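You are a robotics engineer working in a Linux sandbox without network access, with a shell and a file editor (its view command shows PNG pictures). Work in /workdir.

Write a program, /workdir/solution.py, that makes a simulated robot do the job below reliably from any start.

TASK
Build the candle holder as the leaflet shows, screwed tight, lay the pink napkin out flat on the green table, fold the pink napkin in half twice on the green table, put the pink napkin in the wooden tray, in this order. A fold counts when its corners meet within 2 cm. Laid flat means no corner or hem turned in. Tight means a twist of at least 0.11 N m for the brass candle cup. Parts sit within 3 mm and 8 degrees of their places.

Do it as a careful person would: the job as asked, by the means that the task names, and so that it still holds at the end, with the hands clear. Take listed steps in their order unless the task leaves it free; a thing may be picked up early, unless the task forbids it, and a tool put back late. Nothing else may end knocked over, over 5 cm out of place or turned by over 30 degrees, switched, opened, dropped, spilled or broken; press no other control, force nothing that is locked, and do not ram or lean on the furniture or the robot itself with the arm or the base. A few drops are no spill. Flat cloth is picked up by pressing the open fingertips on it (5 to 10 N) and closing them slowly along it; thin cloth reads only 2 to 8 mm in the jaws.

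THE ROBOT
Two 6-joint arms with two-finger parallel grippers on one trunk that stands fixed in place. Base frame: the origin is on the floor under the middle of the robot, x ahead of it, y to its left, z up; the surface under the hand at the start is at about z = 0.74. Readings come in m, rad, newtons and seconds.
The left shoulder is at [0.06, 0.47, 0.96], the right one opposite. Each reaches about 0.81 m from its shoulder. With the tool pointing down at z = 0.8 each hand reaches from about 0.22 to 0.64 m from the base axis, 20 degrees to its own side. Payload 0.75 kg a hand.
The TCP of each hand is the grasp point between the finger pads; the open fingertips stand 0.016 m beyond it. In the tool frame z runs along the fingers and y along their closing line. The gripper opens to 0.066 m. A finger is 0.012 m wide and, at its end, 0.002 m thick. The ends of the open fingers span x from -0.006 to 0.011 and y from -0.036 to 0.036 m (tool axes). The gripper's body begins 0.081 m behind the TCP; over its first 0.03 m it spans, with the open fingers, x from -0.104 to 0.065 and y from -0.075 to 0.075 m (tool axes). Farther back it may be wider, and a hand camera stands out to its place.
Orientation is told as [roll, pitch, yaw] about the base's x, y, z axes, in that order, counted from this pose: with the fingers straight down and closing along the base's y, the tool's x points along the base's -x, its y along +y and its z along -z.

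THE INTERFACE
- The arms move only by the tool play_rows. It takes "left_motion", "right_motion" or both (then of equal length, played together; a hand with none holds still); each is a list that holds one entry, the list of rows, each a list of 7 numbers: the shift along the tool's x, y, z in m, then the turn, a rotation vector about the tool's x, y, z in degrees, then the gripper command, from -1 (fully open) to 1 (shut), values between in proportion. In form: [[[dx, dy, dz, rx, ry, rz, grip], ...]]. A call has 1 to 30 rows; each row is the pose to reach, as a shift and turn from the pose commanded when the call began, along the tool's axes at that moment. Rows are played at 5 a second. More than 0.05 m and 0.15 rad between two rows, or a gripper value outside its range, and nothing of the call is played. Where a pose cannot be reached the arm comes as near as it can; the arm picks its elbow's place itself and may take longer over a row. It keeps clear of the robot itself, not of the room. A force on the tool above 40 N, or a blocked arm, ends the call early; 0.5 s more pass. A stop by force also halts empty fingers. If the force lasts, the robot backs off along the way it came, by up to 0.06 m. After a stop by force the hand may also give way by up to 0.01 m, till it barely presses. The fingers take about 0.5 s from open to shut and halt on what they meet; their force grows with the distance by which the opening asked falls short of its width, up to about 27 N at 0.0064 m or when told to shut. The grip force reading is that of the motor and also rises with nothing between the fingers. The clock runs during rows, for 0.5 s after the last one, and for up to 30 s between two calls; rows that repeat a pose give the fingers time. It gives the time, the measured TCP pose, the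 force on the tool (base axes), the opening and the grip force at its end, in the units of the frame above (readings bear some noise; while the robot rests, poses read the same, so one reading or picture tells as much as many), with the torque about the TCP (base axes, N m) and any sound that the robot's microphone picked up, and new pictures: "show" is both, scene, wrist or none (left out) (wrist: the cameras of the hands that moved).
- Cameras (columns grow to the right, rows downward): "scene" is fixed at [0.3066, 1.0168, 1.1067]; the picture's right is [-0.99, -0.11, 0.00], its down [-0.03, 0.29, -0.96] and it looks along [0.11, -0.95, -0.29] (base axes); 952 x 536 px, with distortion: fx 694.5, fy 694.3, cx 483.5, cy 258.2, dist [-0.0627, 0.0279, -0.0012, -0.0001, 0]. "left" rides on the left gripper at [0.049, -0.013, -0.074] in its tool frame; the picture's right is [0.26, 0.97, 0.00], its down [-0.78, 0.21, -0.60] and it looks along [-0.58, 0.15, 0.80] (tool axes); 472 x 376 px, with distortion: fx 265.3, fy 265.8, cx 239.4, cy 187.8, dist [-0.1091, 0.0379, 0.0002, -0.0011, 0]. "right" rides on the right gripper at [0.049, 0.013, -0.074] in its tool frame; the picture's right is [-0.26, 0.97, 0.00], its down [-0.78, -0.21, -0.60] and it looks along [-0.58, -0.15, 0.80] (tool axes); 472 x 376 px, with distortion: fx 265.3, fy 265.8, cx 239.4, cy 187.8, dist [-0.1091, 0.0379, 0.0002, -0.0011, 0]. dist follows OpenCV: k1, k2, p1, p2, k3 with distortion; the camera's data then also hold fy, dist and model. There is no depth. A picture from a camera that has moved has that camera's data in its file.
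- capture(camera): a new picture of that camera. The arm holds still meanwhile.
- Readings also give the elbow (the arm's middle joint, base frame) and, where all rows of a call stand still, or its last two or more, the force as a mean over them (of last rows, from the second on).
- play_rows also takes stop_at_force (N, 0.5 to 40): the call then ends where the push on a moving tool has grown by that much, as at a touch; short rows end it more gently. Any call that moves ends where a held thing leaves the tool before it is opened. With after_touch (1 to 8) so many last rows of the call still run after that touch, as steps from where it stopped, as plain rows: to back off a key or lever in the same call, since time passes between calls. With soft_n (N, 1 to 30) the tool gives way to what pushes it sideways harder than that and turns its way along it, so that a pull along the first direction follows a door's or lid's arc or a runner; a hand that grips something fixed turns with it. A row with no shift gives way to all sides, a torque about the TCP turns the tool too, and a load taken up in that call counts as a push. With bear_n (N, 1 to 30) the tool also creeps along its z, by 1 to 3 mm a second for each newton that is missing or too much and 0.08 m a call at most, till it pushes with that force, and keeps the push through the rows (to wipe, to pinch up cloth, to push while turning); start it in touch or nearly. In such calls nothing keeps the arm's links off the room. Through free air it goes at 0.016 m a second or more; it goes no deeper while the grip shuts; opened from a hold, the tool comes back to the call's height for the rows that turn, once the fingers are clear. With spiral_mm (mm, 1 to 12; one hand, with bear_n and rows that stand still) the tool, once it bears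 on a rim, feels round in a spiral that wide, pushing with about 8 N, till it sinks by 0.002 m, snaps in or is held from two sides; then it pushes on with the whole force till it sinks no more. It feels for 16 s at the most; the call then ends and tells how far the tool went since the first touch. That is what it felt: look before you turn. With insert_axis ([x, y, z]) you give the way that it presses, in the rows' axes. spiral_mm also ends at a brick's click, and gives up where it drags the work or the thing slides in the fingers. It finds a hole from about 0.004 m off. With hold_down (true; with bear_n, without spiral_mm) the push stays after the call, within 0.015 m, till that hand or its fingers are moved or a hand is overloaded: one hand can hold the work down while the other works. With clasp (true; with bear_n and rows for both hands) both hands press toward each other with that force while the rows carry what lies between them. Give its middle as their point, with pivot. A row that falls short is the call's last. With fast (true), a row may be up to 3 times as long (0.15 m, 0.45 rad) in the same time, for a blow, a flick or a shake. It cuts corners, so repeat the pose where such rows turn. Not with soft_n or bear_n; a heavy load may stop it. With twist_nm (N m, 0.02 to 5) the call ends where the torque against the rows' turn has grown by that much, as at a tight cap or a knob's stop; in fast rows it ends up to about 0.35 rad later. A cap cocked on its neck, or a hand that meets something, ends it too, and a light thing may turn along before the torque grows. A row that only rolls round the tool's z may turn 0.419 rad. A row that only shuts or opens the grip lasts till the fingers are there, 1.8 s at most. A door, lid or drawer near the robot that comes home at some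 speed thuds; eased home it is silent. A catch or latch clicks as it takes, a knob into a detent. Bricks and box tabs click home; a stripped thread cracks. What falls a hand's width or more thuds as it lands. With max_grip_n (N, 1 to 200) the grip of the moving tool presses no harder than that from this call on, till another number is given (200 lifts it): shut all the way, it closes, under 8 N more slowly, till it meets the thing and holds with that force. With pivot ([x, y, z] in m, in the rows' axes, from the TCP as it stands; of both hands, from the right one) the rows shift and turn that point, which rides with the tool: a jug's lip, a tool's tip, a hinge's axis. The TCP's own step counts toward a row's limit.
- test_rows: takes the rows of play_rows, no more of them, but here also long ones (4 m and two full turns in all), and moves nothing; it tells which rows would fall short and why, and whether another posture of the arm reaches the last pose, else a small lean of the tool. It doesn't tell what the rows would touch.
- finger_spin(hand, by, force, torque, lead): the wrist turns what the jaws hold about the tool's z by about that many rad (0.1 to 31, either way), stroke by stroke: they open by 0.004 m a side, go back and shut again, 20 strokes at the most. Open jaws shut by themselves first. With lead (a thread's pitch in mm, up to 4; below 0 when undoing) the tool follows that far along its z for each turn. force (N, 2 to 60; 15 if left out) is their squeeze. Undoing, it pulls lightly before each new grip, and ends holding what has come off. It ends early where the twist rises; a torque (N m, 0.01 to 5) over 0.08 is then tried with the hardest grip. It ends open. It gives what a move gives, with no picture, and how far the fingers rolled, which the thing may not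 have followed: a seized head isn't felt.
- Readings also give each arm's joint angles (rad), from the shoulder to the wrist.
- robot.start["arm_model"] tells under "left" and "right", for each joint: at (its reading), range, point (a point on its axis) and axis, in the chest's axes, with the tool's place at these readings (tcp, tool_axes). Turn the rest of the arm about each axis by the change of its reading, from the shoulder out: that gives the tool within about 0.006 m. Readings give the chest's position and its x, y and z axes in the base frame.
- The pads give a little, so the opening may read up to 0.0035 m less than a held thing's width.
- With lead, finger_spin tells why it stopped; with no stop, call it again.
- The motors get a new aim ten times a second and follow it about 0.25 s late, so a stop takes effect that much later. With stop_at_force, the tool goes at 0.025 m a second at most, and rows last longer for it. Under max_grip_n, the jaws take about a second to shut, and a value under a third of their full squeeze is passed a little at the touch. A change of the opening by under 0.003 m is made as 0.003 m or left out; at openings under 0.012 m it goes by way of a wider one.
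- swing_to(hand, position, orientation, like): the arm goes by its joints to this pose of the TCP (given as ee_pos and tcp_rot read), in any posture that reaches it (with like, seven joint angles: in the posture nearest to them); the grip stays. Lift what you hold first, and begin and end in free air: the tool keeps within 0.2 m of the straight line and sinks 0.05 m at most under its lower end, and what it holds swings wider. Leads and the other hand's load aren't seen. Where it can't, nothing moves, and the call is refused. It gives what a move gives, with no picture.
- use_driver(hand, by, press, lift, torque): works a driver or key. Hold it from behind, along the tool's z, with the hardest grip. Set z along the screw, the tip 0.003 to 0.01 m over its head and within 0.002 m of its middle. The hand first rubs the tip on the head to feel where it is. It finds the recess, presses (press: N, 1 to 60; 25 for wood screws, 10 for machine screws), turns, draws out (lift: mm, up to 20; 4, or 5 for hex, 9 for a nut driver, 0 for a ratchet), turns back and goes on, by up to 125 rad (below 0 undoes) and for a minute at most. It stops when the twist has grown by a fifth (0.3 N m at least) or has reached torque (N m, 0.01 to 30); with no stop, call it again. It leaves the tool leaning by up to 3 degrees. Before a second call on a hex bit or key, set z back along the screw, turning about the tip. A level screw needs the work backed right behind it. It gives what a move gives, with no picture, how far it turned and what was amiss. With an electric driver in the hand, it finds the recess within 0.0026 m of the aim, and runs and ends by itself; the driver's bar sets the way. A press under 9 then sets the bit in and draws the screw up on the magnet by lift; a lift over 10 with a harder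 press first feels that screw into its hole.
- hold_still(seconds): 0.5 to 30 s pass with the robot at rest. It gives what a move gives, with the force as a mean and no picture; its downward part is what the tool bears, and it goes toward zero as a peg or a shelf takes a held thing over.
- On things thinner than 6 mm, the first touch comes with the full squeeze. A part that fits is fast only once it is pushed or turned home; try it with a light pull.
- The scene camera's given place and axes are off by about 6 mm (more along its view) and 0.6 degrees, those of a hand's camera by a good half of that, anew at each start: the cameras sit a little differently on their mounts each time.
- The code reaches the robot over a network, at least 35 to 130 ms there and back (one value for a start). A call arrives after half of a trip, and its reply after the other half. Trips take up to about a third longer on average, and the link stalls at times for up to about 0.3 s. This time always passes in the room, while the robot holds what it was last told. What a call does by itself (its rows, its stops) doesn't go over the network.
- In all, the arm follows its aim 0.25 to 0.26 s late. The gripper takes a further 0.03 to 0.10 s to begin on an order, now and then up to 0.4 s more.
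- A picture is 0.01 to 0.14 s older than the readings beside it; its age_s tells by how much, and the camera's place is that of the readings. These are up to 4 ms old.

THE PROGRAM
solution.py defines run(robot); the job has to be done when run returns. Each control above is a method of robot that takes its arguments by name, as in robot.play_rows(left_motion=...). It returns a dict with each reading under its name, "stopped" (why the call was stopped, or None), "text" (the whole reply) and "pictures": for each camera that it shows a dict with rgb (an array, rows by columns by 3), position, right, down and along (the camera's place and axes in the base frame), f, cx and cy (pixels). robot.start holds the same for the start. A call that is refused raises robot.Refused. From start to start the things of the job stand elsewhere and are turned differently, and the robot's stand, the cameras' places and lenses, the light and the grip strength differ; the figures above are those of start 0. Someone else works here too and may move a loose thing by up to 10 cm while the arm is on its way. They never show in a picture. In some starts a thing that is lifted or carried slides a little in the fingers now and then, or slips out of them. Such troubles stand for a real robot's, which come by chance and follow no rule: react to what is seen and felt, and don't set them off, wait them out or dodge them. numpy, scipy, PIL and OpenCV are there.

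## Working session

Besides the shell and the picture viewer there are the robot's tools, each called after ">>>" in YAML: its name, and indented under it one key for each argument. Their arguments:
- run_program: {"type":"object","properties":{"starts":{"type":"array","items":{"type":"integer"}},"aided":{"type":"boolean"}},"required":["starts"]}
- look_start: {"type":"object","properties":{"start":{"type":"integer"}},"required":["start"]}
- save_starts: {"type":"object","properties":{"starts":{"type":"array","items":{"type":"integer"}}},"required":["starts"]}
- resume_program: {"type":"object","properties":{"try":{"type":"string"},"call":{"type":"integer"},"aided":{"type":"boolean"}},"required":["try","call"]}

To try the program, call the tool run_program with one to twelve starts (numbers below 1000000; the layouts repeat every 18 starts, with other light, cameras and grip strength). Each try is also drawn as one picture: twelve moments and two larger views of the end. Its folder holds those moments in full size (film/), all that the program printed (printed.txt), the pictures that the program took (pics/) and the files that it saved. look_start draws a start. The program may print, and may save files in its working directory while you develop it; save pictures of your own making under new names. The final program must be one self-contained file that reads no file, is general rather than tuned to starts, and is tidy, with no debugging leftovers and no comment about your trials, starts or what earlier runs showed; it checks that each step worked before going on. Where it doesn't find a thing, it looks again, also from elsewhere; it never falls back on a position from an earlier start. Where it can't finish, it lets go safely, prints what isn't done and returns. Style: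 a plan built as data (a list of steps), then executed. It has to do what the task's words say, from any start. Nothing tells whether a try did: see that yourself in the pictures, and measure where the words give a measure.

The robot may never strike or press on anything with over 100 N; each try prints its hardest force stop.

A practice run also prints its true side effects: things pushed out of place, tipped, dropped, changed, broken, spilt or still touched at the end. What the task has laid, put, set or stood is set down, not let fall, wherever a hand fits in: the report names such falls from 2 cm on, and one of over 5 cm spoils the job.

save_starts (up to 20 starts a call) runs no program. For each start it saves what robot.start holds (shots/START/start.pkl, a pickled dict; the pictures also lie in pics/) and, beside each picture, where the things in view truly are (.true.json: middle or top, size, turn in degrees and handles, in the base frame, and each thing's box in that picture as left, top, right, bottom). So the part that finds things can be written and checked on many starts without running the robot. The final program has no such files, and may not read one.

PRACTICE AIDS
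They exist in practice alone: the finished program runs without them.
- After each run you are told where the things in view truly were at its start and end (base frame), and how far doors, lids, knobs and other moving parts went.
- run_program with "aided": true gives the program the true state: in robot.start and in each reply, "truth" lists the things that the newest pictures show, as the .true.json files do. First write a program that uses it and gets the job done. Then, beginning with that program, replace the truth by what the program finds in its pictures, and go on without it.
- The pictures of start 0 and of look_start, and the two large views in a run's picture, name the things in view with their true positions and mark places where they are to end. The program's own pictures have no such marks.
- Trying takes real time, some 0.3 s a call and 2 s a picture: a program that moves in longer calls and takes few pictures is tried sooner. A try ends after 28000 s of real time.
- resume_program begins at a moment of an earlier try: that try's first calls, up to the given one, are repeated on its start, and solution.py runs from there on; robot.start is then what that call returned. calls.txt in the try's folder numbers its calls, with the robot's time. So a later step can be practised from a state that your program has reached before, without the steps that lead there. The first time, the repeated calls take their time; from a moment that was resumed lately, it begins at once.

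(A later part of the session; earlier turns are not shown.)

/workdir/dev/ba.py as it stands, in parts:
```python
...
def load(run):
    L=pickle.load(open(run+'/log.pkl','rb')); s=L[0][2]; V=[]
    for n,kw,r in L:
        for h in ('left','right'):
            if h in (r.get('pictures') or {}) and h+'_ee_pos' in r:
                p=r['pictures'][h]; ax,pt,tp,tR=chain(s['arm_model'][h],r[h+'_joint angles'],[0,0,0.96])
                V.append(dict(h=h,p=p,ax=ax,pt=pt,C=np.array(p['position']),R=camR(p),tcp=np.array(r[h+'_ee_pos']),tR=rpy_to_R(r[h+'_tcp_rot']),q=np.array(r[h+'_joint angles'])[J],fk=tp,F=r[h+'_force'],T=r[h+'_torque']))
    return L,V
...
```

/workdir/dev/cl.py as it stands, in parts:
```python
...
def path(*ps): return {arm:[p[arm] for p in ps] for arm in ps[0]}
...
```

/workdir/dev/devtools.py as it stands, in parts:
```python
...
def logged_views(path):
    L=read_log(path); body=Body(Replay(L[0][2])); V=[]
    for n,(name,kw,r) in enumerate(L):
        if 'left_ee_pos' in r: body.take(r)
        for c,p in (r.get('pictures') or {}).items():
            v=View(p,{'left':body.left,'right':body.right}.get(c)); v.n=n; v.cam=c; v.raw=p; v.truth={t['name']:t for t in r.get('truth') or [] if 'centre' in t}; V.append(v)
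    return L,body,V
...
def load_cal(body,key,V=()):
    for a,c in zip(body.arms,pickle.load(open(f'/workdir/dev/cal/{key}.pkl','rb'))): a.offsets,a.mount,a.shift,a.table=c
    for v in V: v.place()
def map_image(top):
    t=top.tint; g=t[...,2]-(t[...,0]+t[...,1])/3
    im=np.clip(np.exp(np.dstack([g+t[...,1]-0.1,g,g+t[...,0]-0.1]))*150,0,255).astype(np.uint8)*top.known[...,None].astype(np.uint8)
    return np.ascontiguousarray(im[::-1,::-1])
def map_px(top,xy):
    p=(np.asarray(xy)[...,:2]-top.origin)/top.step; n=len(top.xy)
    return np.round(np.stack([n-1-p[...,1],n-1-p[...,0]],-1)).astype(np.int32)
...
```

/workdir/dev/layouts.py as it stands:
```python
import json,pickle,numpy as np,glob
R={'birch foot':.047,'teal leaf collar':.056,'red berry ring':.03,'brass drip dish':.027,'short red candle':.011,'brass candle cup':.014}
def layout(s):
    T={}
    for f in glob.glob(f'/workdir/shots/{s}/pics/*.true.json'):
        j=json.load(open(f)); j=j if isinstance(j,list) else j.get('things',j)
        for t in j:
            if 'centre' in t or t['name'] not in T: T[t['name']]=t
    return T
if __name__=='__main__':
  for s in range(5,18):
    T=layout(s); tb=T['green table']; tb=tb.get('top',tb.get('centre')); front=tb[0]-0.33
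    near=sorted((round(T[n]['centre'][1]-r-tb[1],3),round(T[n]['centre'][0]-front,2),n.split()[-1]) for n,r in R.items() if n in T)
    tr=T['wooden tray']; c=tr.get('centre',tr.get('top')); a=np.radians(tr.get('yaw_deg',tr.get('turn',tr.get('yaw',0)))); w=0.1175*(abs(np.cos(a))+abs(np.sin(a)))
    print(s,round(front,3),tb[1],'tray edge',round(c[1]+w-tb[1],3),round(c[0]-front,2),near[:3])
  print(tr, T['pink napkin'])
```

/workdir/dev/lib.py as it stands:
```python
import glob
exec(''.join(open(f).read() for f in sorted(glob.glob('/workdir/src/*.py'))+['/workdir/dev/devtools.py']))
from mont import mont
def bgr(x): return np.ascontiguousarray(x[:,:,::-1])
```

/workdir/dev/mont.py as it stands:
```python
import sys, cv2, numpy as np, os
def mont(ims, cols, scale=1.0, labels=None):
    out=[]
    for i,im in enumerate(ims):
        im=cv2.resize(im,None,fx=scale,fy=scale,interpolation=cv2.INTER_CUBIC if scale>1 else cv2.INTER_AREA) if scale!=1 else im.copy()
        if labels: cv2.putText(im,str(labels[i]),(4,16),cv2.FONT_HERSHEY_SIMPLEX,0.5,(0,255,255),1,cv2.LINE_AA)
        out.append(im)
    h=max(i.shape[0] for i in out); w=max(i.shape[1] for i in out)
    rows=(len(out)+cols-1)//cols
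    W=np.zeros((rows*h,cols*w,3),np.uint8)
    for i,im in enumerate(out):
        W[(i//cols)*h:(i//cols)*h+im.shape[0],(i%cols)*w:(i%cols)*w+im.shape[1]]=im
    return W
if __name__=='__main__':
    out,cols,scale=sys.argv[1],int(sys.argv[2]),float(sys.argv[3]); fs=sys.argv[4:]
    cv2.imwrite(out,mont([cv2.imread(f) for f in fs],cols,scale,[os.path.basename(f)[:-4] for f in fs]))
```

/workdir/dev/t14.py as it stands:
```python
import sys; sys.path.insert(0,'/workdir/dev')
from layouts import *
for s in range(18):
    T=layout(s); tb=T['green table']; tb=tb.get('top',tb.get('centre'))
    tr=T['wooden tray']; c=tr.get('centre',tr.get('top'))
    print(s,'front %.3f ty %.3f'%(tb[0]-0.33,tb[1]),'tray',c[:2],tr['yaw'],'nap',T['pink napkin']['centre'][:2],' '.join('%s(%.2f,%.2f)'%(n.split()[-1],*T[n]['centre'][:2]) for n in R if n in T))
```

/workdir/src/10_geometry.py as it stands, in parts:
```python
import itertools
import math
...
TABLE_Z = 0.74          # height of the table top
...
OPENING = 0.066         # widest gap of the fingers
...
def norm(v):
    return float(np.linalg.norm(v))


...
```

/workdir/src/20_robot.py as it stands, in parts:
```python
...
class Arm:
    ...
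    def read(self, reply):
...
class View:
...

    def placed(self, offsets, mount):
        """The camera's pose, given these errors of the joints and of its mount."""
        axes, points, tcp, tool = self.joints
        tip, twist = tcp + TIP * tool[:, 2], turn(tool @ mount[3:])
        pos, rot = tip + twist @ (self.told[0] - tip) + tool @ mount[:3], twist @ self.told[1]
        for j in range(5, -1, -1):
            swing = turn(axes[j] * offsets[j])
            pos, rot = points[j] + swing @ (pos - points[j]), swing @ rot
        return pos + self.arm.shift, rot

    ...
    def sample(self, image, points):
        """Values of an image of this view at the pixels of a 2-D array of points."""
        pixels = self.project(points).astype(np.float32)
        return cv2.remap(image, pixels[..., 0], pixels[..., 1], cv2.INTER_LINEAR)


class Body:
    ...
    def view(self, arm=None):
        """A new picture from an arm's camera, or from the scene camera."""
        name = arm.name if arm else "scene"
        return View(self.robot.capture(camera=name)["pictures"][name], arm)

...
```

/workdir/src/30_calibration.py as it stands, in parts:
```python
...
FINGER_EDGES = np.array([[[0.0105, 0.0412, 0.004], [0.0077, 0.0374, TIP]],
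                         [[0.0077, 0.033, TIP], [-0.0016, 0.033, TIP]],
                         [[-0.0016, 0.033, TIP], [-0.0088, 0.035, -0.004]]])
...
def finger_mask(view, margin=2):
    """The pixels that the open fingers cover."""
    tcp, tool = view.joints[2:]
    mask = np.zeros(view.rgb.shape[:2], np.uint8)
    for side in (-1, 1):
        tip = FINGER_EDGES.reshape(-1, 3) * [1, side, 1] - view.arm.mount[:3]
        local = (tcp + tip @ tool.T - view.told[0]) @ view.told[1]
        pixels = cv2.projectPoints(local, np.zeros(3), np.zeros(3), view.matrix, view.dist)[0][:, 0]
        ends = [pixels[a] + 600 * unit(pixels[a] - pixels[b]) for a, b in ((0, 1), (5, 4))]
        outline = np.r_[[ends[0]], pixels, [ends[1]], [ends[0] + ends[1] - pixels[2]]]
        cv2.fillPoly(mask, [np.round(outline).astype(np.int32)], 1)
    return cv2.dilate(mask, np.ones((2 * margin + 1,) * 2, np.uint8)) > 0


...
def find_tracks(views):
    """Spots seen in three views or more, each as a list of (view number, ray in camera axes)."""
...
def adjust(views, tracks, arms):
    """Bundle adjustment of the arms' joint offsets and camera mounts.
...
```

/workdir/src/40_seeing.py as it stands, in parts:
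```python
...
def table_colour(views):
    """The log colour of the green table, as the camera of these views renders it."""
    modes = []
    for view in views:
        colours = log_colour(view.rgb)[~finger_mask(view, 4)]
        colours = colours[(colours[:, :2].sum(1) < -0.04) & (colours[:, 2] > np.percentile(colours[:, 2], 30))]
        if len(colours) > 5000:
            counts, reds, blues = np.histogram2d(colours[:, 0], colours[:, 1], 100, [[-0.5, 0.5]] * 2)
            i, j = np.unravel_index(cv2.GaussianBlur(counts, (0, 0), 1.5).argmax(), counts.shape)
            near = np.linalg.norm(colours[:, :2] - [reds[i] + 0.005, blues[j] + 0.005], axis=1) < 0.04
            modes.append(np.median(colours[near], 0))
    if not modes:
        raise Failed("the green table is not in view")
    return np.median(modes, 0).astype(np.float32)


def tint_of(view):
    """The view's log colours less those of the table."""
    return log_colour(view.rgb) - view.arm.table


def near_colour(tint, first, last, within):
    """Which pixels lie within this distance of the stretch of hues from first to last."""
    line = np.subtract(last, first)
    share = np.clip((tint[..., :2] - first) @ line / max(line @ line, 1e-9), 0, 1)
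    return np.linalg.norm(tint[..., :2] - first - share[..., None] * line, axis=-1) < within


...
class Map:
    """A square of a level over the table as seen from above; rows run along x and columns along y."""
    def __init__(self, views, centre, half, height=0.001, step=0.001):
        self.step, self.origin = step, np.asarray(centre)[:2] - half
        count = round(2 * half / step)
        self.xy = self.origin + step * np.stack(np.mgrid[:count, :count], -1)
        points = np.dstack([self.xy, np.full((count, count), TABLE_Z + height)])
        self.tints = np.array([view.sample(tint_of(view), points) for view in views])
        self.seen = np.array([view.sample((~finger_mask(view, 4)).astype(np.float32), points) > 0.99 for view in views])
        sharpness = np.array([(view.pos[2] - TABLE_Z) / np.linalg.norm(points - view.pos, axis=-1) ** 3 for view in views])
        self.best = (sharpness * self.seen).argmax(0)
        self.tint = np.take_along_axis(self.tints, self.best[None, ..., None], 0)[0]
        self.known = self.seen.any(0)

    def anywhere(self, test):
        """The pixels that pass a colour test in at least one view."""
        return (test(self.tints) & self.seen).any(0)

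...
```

View /workdir/v/a.png

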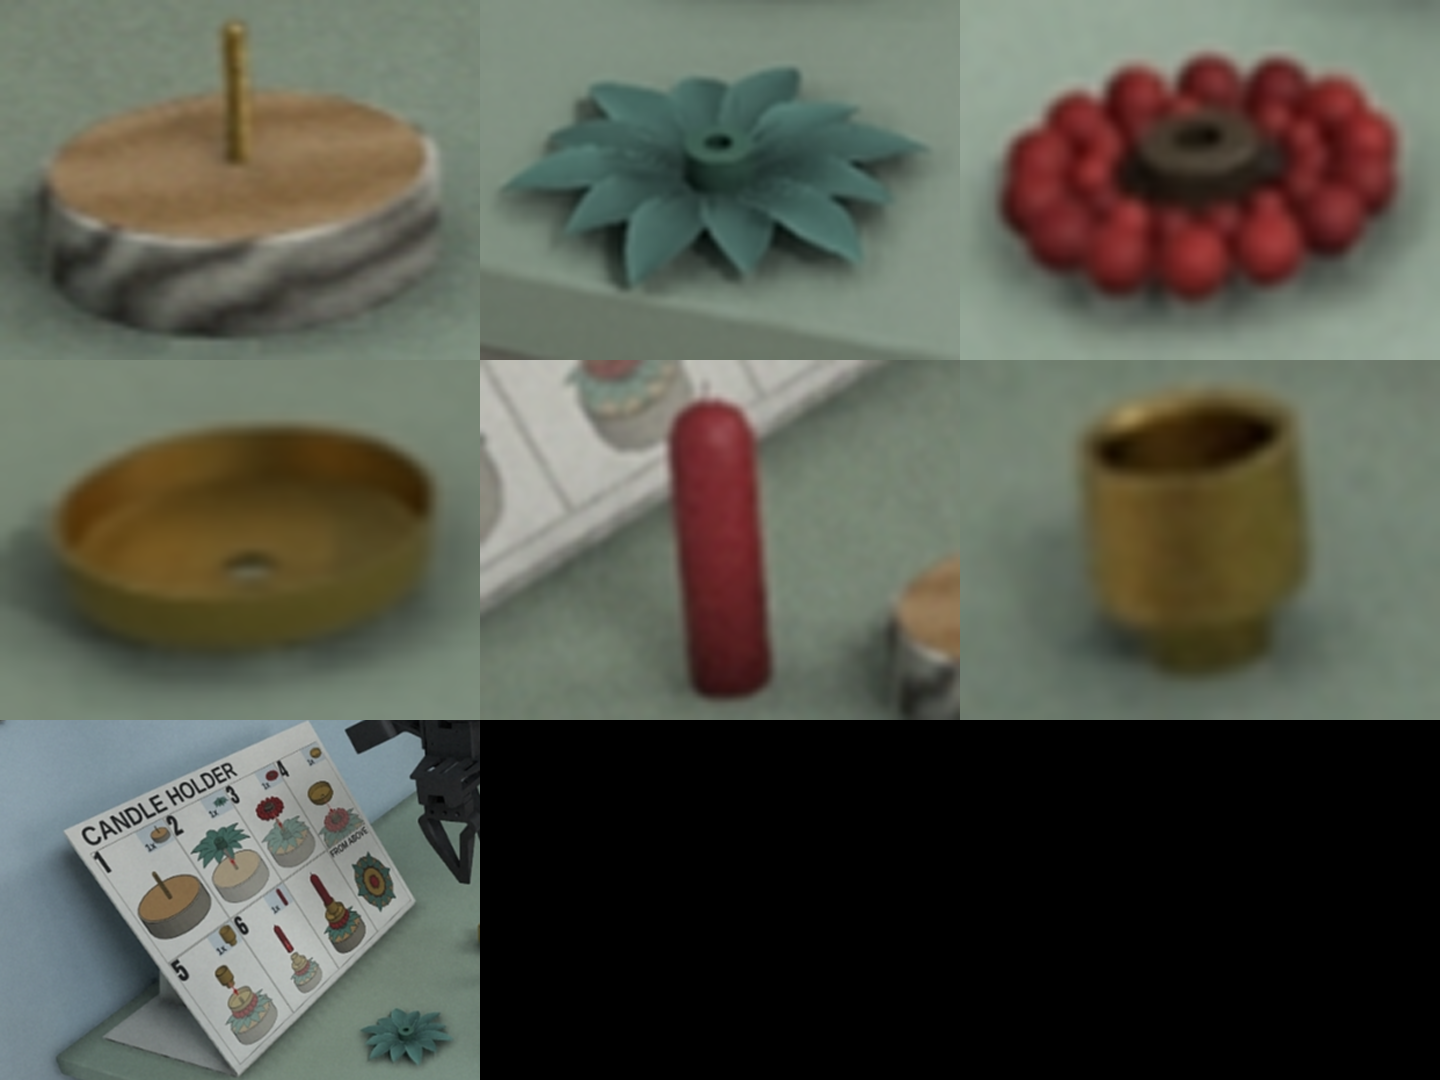

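```bash
cd /workdir; grep -h '^PINCH' runs/007_start*/dev.txt | cut -c1-150 | head -20; python3 - <<'P'
import json,glob,pickle,numpy as np
for s in range(18):
    for f in glob.glob(f'shots/{s}/pics/000_*.true.json'):
        t=json.load(open(f)); t=t if isinstance(t,list) else t.get('things',t)
        l=[x for x in t if x['name']=='candle holder leaflet']
        if l: print(s,l[0]['centre'],l[0]['yaw'],end=' | '); break
print()
for f in sorted(glob.glob('dev/cal/*.pkl')): print(f,[np.round(c[2],4) for c in pickle.load(open(f,'rb'))])
P
ls runs/006_start1 runs/006_start1/pics | head -40; cat dev/fake.py
```

```text
PINCH left F 0.09 9.96 w 0.0018 tip [0.3788 0.0028 0.7428] aim [0.3794 0.0105 0.741 ] None
PINCH right F 1.29 8.63 w 0.0021 tip [ 0.5099 -0.1119  0.743 ] aim [ 0.5016 -0.1186  0.741 ] None
PINCH left F 7.53 9.85 w 0.0063 tip [0.3444 0.1071 0.7424] aim [0.3449 0.1085 0.741 ] None
PINCH right F 7.85 9.73 w 0.0057 tip [ 0.3492 -0.1593  0.7425] aim [ 0.3488 -0.1613  0.741 ] None
PINCH right F -0.32 9.65 w 0.0065 tip [ 0.4086 -0.0369  0.7437] aim [ 0.4027 -0.043   0.741 ] None
PINCH left F 4.98 10.04 w 0.0057 tip [0.3296 0.0967 0.7398] aim [0.3285 0.0991 0.741 ] None
PINCH left F 0.2 9.73 w 0.0019 tip [0.2766 0.1129 0.7404] aim [0.2714 0.1222 0.741 ] None
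PINCH right F -0.5 10.26 w 0.0061 tip [ 0.2928 -0.1358  0.7443] aim [ 0.2878 -0.1468  0.741 ] None
PINCH left F -0.95 9.57 w 0.0018 tip [0.3113 0.1136 0.7428] aim [0.3077 0.1217 0.741 ] None
PINCH right F -0.78 8.79 w 0.0 tip [ 0.4247 -0.0211  0.7418] aim [ 0.4174 -0.026   0.741 ] None
PINCH right F 4.96 9.86 w 0.0023 tip [ 0.4328 -0.078   0.742 ] aim [ 0.4299 -0.0804  0.741 ] None
PINCH left F 5.37 9.85 w 0.0044 tip [0.3637 0.0593 0.7419] aim [0.3639 0.0629 0.741 ] None
PINCH left F -0.71 9.8 w 0.0055 tip [0.3689 0.0788 0.7428] aim [0.364  0.0878 0.741 ] None
PINCH right F 1.23 9.82 w 0.0021 tip [ 0.3772 -0.128   0.7421] aim [ 0.3716 -0.1349  0.741 ] None
PINCH left F 1.8 9.52 w 0.0019 tip [0.4465 0.0187 0.7421] aim [0.4364 0.0252 0.741 ] None
PINCH right F -1.37 9.69 w 0.0065 tip [ 0.4281 -0.1071  0.7411] aim [ 0.423  -0.1132  0.741 ] None
PINCH left F 0.33 9.41 w 0.0022 tip [0.3394 0.0651 0.7413] aim [0.3373 0.0727 0.741 ] None
PINCH right F -0.68 9.09 w 0.0015 tip [ 0.3562 -0.1877  0.7417] aim [ 0.3477 -0.1941  0.741 ] None
PINCH right F 3.3 9.96 w 0.0046 tip [ 0.3851 -0.0367  0.7382] aim [ 0.3844 -0.0371  0.741 ] None
PINCH left F 4.97 9.86 w 0.0052 tip [0.3145 0.1216 0.739 ] aim [0.3136 0.1224 0.741 ] None
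2 [0.77, 0.264, 0.873] -85.0 | 4 [0.766, 0.241, 0.873] -82.0 | 6 [0.677, 0.095, 0.873] -74.0 | 7 [0.768, 0.224, 0.873] -79.0 | 13 [0.771, 0.312, 0.873] -94.0 | 14 [0.781, 0.272, 0.873] -90.0 | 17 [0.719, 0.246, 0.873] -90.0 | 
dev/cal/1.pkl [array([0., 0., 0.]), array([0., 0., 0.])]
dev/cal/10.pkl [array([0., 0., 0.]), array([0., 0., 0.])]
dev/cal/11.pkl [array([0., 0., 0.]), array([0., 0., 0.])]
dev/cal/12.pkl [array([0., 0., 0.]), array([0., 0., 0.])]
dev/cal/13.pkl [array([0., 0., 0.]), array([0., 0., 0.])]
dev/cal/2.pkl [array([0., 0., 0.]), array([0., 0., 0.])]
dev/cal/3.pkl [array([0., 0., 0.]), array([0., 0., 0.])]
dev/cal/4.pkl [array([0., 0., 0.]), array([0., 0., 0.])]
dev/cal/6.pkl [array([0., 0., 0.]), array([0., 0., 0.])]
dev/cal/8.pkl [array([0., 0., 0.]), array([0., 0., 0.])]
runs/006_start1:
calls.txt
dev.txt
film
film.png
log.pkl
nap031.png
pics
printed.txt
solution.py

runs/006_start1/pics:
000_left.json
000_left.png
000_right.json
000_right.png
000_scene.json
000_scene.png
002_left.json
002_left.png
003_right.json
003_right.png
005_left.json
005_left.png
006_right.json
006_right.png
009_left.json
009_left.png
010_right.json
010_right.png
013_left.json
013_left.png
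015_left.json
015_left.png
018_left.json
018_left.png
020_left.json
020_left.png
022_left.json
022_left.png
"""Dry run: python3 fake.py RUN  -> runs solution.py's run() on a kinematic robot over a flat picture of that run's table."""
import sys, os, shutil
run=sys.argv[1]; key=run.split('_start')[1]
d=f'/workdir/v/fake_start{key}'; shutil.rmtree(d,ignore_errors=True); os.makedirs(d); os.chdir(d)
if os.environ.get('QUIET'): open('.link','w')
exec(open('/workdir/solution.py').read().replace("def run(robot)","def run_(robot)"))
Lg,B0,V0=logged_views('/workdir/runs/'+run); load_cal(B0,key,V0)
wv=[v for v in V0 if v.arm]
sel=[v for v in wv if str(v.n) in sys.argv[2].split(',')] if len(sys.argv)>2 else wv[-2:]
TOP=Map(sel,(0.45,0.1),0.55); TINT=np.where(TOP.known[...,None],TOP.tint,0).astype(np.float32)
class Fake:
    class Refused(Exception): pass
    def __init__(s):
        s.start=Lg[0][2]; s.b=Body(Replay(s.start)); load_cal(s.b,key); s.r=dict(s.start); s.t=0
        s.cmd={a:a.chain(a.q+a.sag(a.q))[2:] for a in s.b.arms}; s.v0={a:[v for v in wv if v.cam==a.name][0] for a in s.b.arms}
        s.truth=sel[-1].truth; s.slack={a:np.zeros(6) for a in s.b.arms}; s.qc={a:a.q+a.sag(a.q) for a in s.b.arms}
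    def put(s,a,pos,rot,grip):
        qc=a.solve(pos,rot,s.qc[a]); p,r=a.chain(qc)[2:]
        if norm(p-pos)>0.003: print('!!! short',a.name,pos,norm(p-pos))
        if (qc<a.limits[:,0]).any() or (qc>a.limits[:,1]).any(): print('!!! limit',a.name,qc)
        if pos[2]<0.9 and (pos[0]<0.215 or hand_box((pos+UP*0.012,rot)).gap(STAND)<-0.02): print('!!! stand',a.name,pos)
        s.slack[a]=np.clip(s.slack[a]+qc-s.qc[a],-1.2*a.STICK,1.2*a.STICK); s.qc[a]=qc
        q=qc-a.sag(qc)-s.slack[a]; p,r=a.chain(q)[2:]
        low=a.chain(q+a.offsets); low=(low[2]+TIP*low[3][:,2])[2]-TABLE_Z
        if low<0: q=a.solve(p-UP*low,r,q); p,r=a.chain(q)[2:]
        m=r@DOWN.T; j=np.array(s.r[a.name+'_joint angles'],float); j[a.JOINTS]=q
        s.r.update({a.name+'_ee_pos':list(p.round(4)),a.name+'_tcp_rot':[math.atan2(m[2,1],m[2,2]),-math.asin(m[2,0]),math.atan2(m[1,0],m[0,0])],a.name+'_joint angles':list(j),a.name+'_width':round(max((1-grip)/2*OPENING,0.002),4)})
        a.read(s.r)
    def reply(s,**kw):
        return {**s.r,'t':s.t,'stopped':None,'text':'','pictures':{},'truth':list(s.truth.values()),**kw}
    def play_rows(s,**kw):
        M={a:np.array(kw[a.name+'_motion'][0]) for a in s.b.arms if a.name+'_motion' in kw}; n=len(next(iter(M.values())))
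        assert 1<=n<=30 and all(len(m)==n for m in M.values())
        for a,m in M.items():
            dd=np.diff(np.r_[np.zeros((1,7)),m],axis=0)
            if np.linalg.norm(dd[:,:3],axis=1).max()>0.05 or (np.linalg.norm(np.radians(dd[:,3:6]),axis=1).max()>0.15 and np.abs(m[:,:5]).max()>0): print('!!! REFUSED',np.linalg.norm(dd[:,:3],axis=1).max(),np.linalg.norm(np.radians(dd[:,3:6]),axis=1).max())
        c0=dict(s.cmd); worst=9
        for k in range(n):
            for a,m in M.items():
                s.cmd[a]=(c0[a][0]+c0[a][1]@m[k,:3],c0[a][1]@turn(np.radians(m[k,3:6]))); s.put(a,*s.cmd[a],m[k,6])
            worst=min(worst,hand_box(s.b.left.pose).gap(hand_box(s.b.right.pose)))
        if worst<0.005: print('!!! hands gap',worst)
        if 'bear_n' in kw:
            for a,m in M.items():
                s.cmd[a]=(s.cmd[a][0]-UP*min(0.08,a.tip[2]-TABLE_Z+0.008),s.cmd[a][1]); s.put(a,*s.cmd[a],m[-1,6])
        s.t+=0.5+0.2*n
        return s.reply()
    def hold_still(s,seconds): s.t+=seconds; return s.reply()
    def capture(s,camera):
        p=dict([v for v in V0 if v.cam==camera][0].raw)
        if camera!='scene':
            a=s.b.left if camera=='left' else s.b.right; v=s.v0[a]; tcp,tool=v.joints[2:]; pos,rot=a.chain(a.q)[2:]; T=rot@tool.T
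            p['position']=pos+T@(v.told[0]-tcp); p['right'],p['down'],p['along']=(T@v.told[1]).T
            w=View(p,a); g=w.ground(np.stack(np.meshgrid(np.arange(w.size[0]),np.arange(w.size[1])),-1).astype(float))
            px=((g[...,:2]-TOP.origin)/TOP.step).astype(np.float32); t=cv2.remap(TINT,px[...,1],px[...,0],cv2.INTER_LINEAR)+a.table
            gg=t[...,2]-(t[...,0]+t[...,1])/3; im=np.clip(np.exp(np.dstack([gg+t[...,0],gg,gg+t[...,1]]))-4,0,255).astype(np.uint8); im[finger_mask(w,0)]=30; p['rgb']=im
        return s.reply(pictures={camera:p})
run_(Fake())
```

```bash
cd /workdir; cat > dev/h1.py <<'P'
import sys; sys.path.insert(0,'/workdir/dev')
from lib import *
L,body,V=logged_views('runs/006_start'+sys.argv[1]); load_cal(body,sys.argv[1],V)
vs=[v for v in V if v.cam=='left'][1:9]
print([v.n for v in vs],list(V[0].truth))
cv2.imwrite('v/a.png',mont([bgr(v.rgb) for v in vs],4,0.8))
P
python3 dev/h1.py 3
```

```text
[2, 5, 8, 11, 13, 15, 17, 19] ['birch foot', 'teal leaf collar', 'red berry ring', 'brass drip dish', 'short red candle', 'brass candle cup', 'pink napkin', 'wooden tray']
```

View /workdir/v/a.png

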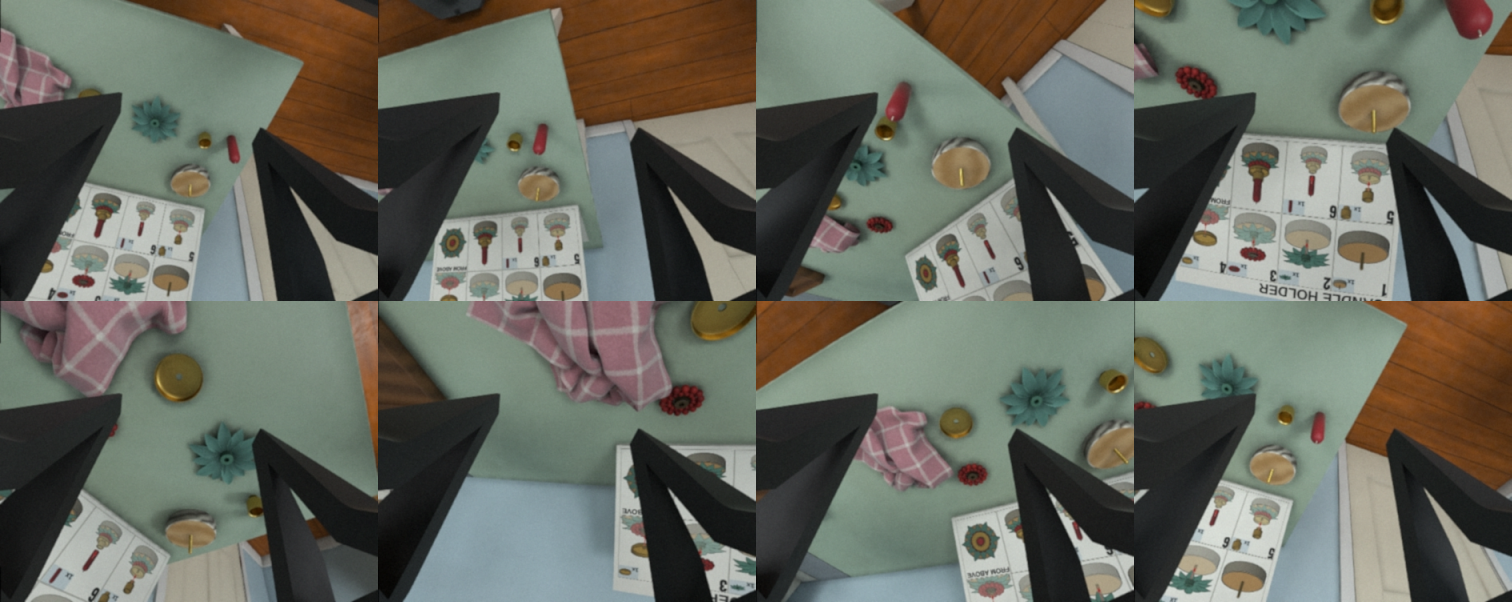

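```bash
cd /workdir; cat > src/50_parts_seeing.py <<'P'
# --------------------------------------------------------------------------------------------
# Seeing the parts of the candle holder
# --------------------------------------------------------------------------------------------

def is_red(tint):
    return (tint[..., 0] > 0.68) & (tint[..., 1] > -0.25)


def is_teal(tint):
    return (tint[..., 0] < -0.12) & (tint[..., 1] < 0.15)


def is_brass(tint):
    return (tint[..., 1] < -0.3) & (tint[..., 0] + tint[..., 1] < -0.13)


def is_birch(tint):
    return near_colour(tint, (0.25, -0.2), (0.36, -0.33), 0.08)


class Part:
    """A round part. Its looks are rings (height, inner and outer radius) that show its colour, or that do not."""

    def __init__(self, name, colour, radius, height, shown, bare):
        self.name, self.colour, self.radius, self.height, self.shown, self.bare = name, colour, radius, height, shown, bare


FOOT = Part("birch foot", is_birch, 0.047, 0.059, [(0.024, 0.008, 0.044)], [(0.024, 0.047, 0.058)])
COLLAR = Part("leaf collar", is_teal, 0.056, 0.012, [(0.006, 0.0, 0.042)], [(0.006, 0.046, 0.066)])
RING = Part("berry ring", is_red, 0.03, 0.012, [(0.007, 0.015, 0.028)], [(0.012, 0.0, 0.009), (0.006, 0.03, 0.04)])
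DISH = Part("drip dish", is_brass, 0.027, 0.011, [(0.006, 0.008, 0.027)], [(0.006, 0.028, 0.038)])
CUP = Part("candle cup", is_brass, 0.014, 0.03, [(0.015, 0.0, 0.014), (0.027, 0.008, 0.014)], [(0.02, 0.016, 0.032)])
CANDLE = Part("candle", is_red, 0.0105, 0.075, [(h, 0.0, 0.0105) for h in (0.003, 0.035, 0.068)], [(0.035, 0.012, 0.028)])
PARTS = [FOOT, COLLAR, RING, DISH, CUP, CANDLE]


def find_part(views, part, centre, half, step=0.001, base=0.0):
    """The place within a square where the part most likely stands, and how well it fits there, up to 1."""
    border = round(0.07 / step)
    offsets = step * np.linalg.norm(np.mgrid[-border:border + 1, -border:border + 1], axis=0)
    count = 2 * (round(half / step) + border) + 1
    xy = np.asarray(centre)[:2] + step * (np.stack(np.mgrid[:count, :count], -1) - count // 2)
    layers = [np.dstack([part.colour(tint_of(view)) & view.free, view.free]).astype(np.float32) for view in views]

    def share(height, inner, outer, unseen):
        points = np.dstack([xy, np.full((count, count), TABLE_Z + base + height)])
        both = sum(view.sample(layer, points) for view, layer in zip(views, layers))
        ring = np.clip(np.minimum(offsets - inner + (inner == 0), outer - offsets) / step + 0.5, 0, 1)
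        coloured, seen = cv2.filter2D(both, -1, ring / ring.sum())[border:-border, border:-border].transpose(2, 0, 1)
        return (coloured + 0.05 * unseen) / (seen + 0.05)

    fit = (np.prod([np.maximum(share(*ring, 0), 0) for ring in part.shown], 0) ** (1 / len(part.shown))
           - sum(share(*ring, 1) for ring in part.bare))
    best = np.unravel_index(cv2.GaussianBlur(fit, (0, 0), 1).argmax(), fit.shape)
    return xy[border:, border:][best], float(fit[best])


P
python3 - <<'P'
import re
s=open('/workdir/src/20_robot.py').read()
s=s.replace('''    def placed(self, offsets, mount):''','''    @functools.cached_property
    def free(self):
        """The pixels that the fingers leave free."""
        return ~finger_mask(self, 4)

    def placed(self, offsets, mount):''')
open('/workdir/src/20_robot.py','w').write(s)
s=open('/workdir/src/10_geometry.py').read().replace('import itertools','import functools\nimport itertools'); open('/workdir/src/10_geometry.py','w').write(s)
s=open('/workdir/src/40_seeing.py').read().replace('[~finger_mask(view, 4)]','[view.free]').replace('(~finger_mask(view, 4))','view.free'); open('/workdir/src/40_seeing.py','w').write(s)
s=open('/workdir/src/30_calibration.py').read()
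s=s.replace('''        tip = FINGER_EDGES.reshape(-1, 3) * [1, side, 1] - view.arm.mount[:3]''','''        tip = (FINGER_EDGES.reshape(-1, 3) - [0, (OPENING - view.width) / 2, 0]) * [1, side, 1] - view.arm.mount[:3]''').replace('that the open fingers cover','that the fingers cover')
open('/workdir/src/30_calibration.py','w').write(s)
P
cat > dev/h2.py <<'P'
import sys; sys.path.insert(0,'/workdir/dev')
from lib import *
NAMES=['birch foot','teal leaf collar','red berry ring','brass drip dish','brass candle cup','short red candle']
for k in '1 2 3 4 6 8 10 11 12 13'.split():
    L,body,V=logged_views('runs/006_start'+k); load_cal(body,k,V); T={}
    for v in V[::-1]: T.update(v.truth)
    vs=[v for v in V if v.arm and 0<v.n<28]; t=time.time(); o=''
    for p,n in zip(PARTS,NAMES):
        xy,f=find_part(vs,p,(0.48,0.25),0.36,0.003); xy,f=find_part(vs,p,xy,0.01)
        o+=f' {p.name[-4:]} {np.round((xy-T[n]["centre"][:2])*1000).astype(int)} {f:.2f}'
    print(k,len(vs),o,round(time.time()-t,1))
P
python3 dev/h2.py
```

```text
1 15  foot [ 6 -2] 0.90 llar [ 6 -2] 0.88 ring [ 5 -3] 0.85 dish [ 9 -2] 0.76  cup [ 6 -3] 0.75 ndle [ 4 -1] 0.47 4.2
2 15  foot [ 0 -3] 0.91 llar [ 1 -3] 0.88 ring [-3 -4] 0.76 dish [ 0 -1] 0.86  cup [-1 -5] 0.65 ndle [ 1 -3] 0.46 4.5
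3 15  foot [ 6 -3] 0.89 llar [ 5 -2] 0.90 ring [ 3 -2] 0.71 dish [ 6 -1] 0.90  cup [ 4 -2] 0.75 ndle [ 5 -1] 0.44 4.6
4 15  foot [-7  4] 0.87 llar [-6  3] 0.86 ring [-10   5] 0.67 dish [-4  4] 0.91  cup [-7  4] 0.53 ndle [-7  5] 0.48 4.8
6 15  foot [-2 -1] 0.90 llar [1 4] 0.85 ring [-5 -2] 0.33 dish [-2  0] 0.91  cup [-2  1] 0.70 ndle [-3 -1] 0.47 4.2
8 15  foot [2 1] 0.92 llar [2 1] 0.88 ring [0 0] 0.77 dish [3 1] 0.89  cup [3 0] 0.84 ndle [ 4 -2] 0.48 4.2
10 2  foot [0 0] 0.87 llar [-3 -7] 0.84 ring [-2 -3] 0.66 dish [-1 -3] 0.80  cup [-188 -177] 0.43 ndle [-149 -278] 0.24 0.8
11 2  foot [-4  3] 0.87 llar [-5  0] 0.86 ring [-5  1] 0.81 dish [-1  5] 0.78  cup [-7 -1] 0.59 ndle [  60 -233] 0.23 0.7
12 15  foot [-4  0] 0.92 llar [-3  1] 0.91 ring [-3  0] 0.87 dish [-2  0] 0.79  cup [-4  0] 0.74 ndle [-3  2] 0.53 4.5
13 2  foot [5 0] 0.33 llar [ 4 -2] 0.87 ring [ 4 -2] 0.74 dish [4 0] 0.83  cup [-1 -8] 0.55 ndle [7 2] 0.41 0.7
```

```bash
cd /workdir; python3 dev/t14.py > v/lay.txt; python3 - <<'P'
import re,numpy as np
R=dict(collar=.056,ring=.03,dish=.027,candle=.0105,cup=.014)
for l in open('v/lay.txt'):
    k=l.split()[0]; front=float(l.split()[2]); ty=float(l.split()[4]); tray=float(re.search(r'tray \[.*?, (.*?)\]',l).group(1))
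    P={n:np.array([float(a),float(b)]) for n,a,b in re.findall(r'(\w+)\(([-\d.]+),([-\d.]+)\)',l)}
    X,Y=np.mgrid[max(.29,front+.07):front+.33:.005,0.1:ty+.42:.005]; d=np.hypot(X-.06,Y-.47); ok=(d>.26)&(d<.52)
    for n,r in R.items(): ok&=np.hypot(X-P[n][0],Y-P[n][1])>r+.056+.015
    i=np.argmax(np.where(ok,Y,-9)); print(k,'best',round(X.flat[i],2),round(Y.flat[i],2),'y-tray',round(Y.flat[i]-tray,2),'foot y-tray',round(P['foot'][1]-tray,2),end=' | ')
P
cat > dev/h3.py <<'P'
import sys; sys.path.insert(0,'/workdir/dev')
from lib import *
ims=[]
for k in '1 2 3 4 6 8 12'.split():
    L,body,V=logged_views('runs/006_start'+k); load_cal(body,k,V)
    vs=[v for v in V if v.arm and 0<v.n<28]
    spots,share,unsure=adjust(vs,find_tracks(vs),body.arms); pickle.dump(spots,open(f'dev/cal/spots{k}.pk','wb'))
    top=Map(vs,(0.5,0.05),0.6,step=0.004); im=map_image(top); im[top.anywhere(is_table)[::-1,::-1]]//=2
    for s in spots: cv2.circle(im,tuple(int(x) for x in map_px(top,s)),1,(0,0,255) if s[2]>0.77 else (255,0,0),-1)
    ims.append(im); print(k,len(spots),(spots[:,2]>0.77).sum())
cv2.imwrite('v/a.png',mont(ims,4,1.2))
P
python3 dev/h3.py
```

```text
0 best 0.41 0.24 y-tray 0.64 foot y-tray 0.51 | 1 best 0.34 0.19 y-tray 0.52 foot y-tray 0.47 | 2 best 0.43 0.46 y-tray 0.78 foot y-tray 0.7 | 3 best 0.34 0.36 y-tray 0.76 foot y-tray 0.73 | 4 best 0.55 0.41 y-tray 0.68 foot y-tray 0.51 | 5 best 0.34 0.46 y-tray 0.78 foot y-tray 0.59 | 6 best 0.34 0.36 y-tray 0.76 foot y-tray 0.64 | 7 best 0.52 0.46 y-tray 0.75 foot y-tray 0.52 | 8 best 0.49 0.18 y-tray 0.62 foot y-tray 0.5 | 9 best 0.56 0.32 y-tray 0.72 foot y-tray 0.68 | 10 best 0.55 0.32 y-tray 0.7 foot y-tray 0.7 | 11 best 0.42 0.42 y-tray 0.77 foot y-tray 0.72 | 12 best 0.32 0.52 y-tray 0.74 foot y-tray 0.63 | 13 best 0.49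 0.52 y-tray 0.73 foot y-tray 0.75 | 14 best 0.52 0.46 y-tray 0.73 foot y-tray 0.61 | 15 best 0.34 0.46 y-tray 0.76 foot y-tray 0.55 | 16 best 0.34 0.36 y-tray 0.73 foot y-tray 0.53 | 17 best 0.39 0.42 y-tray 0.77 foot y-tray 0.64 | 1 338 241
2 314 259
3 286 224
4 234 183
6 333 269
8 233 181
12 316 225
```

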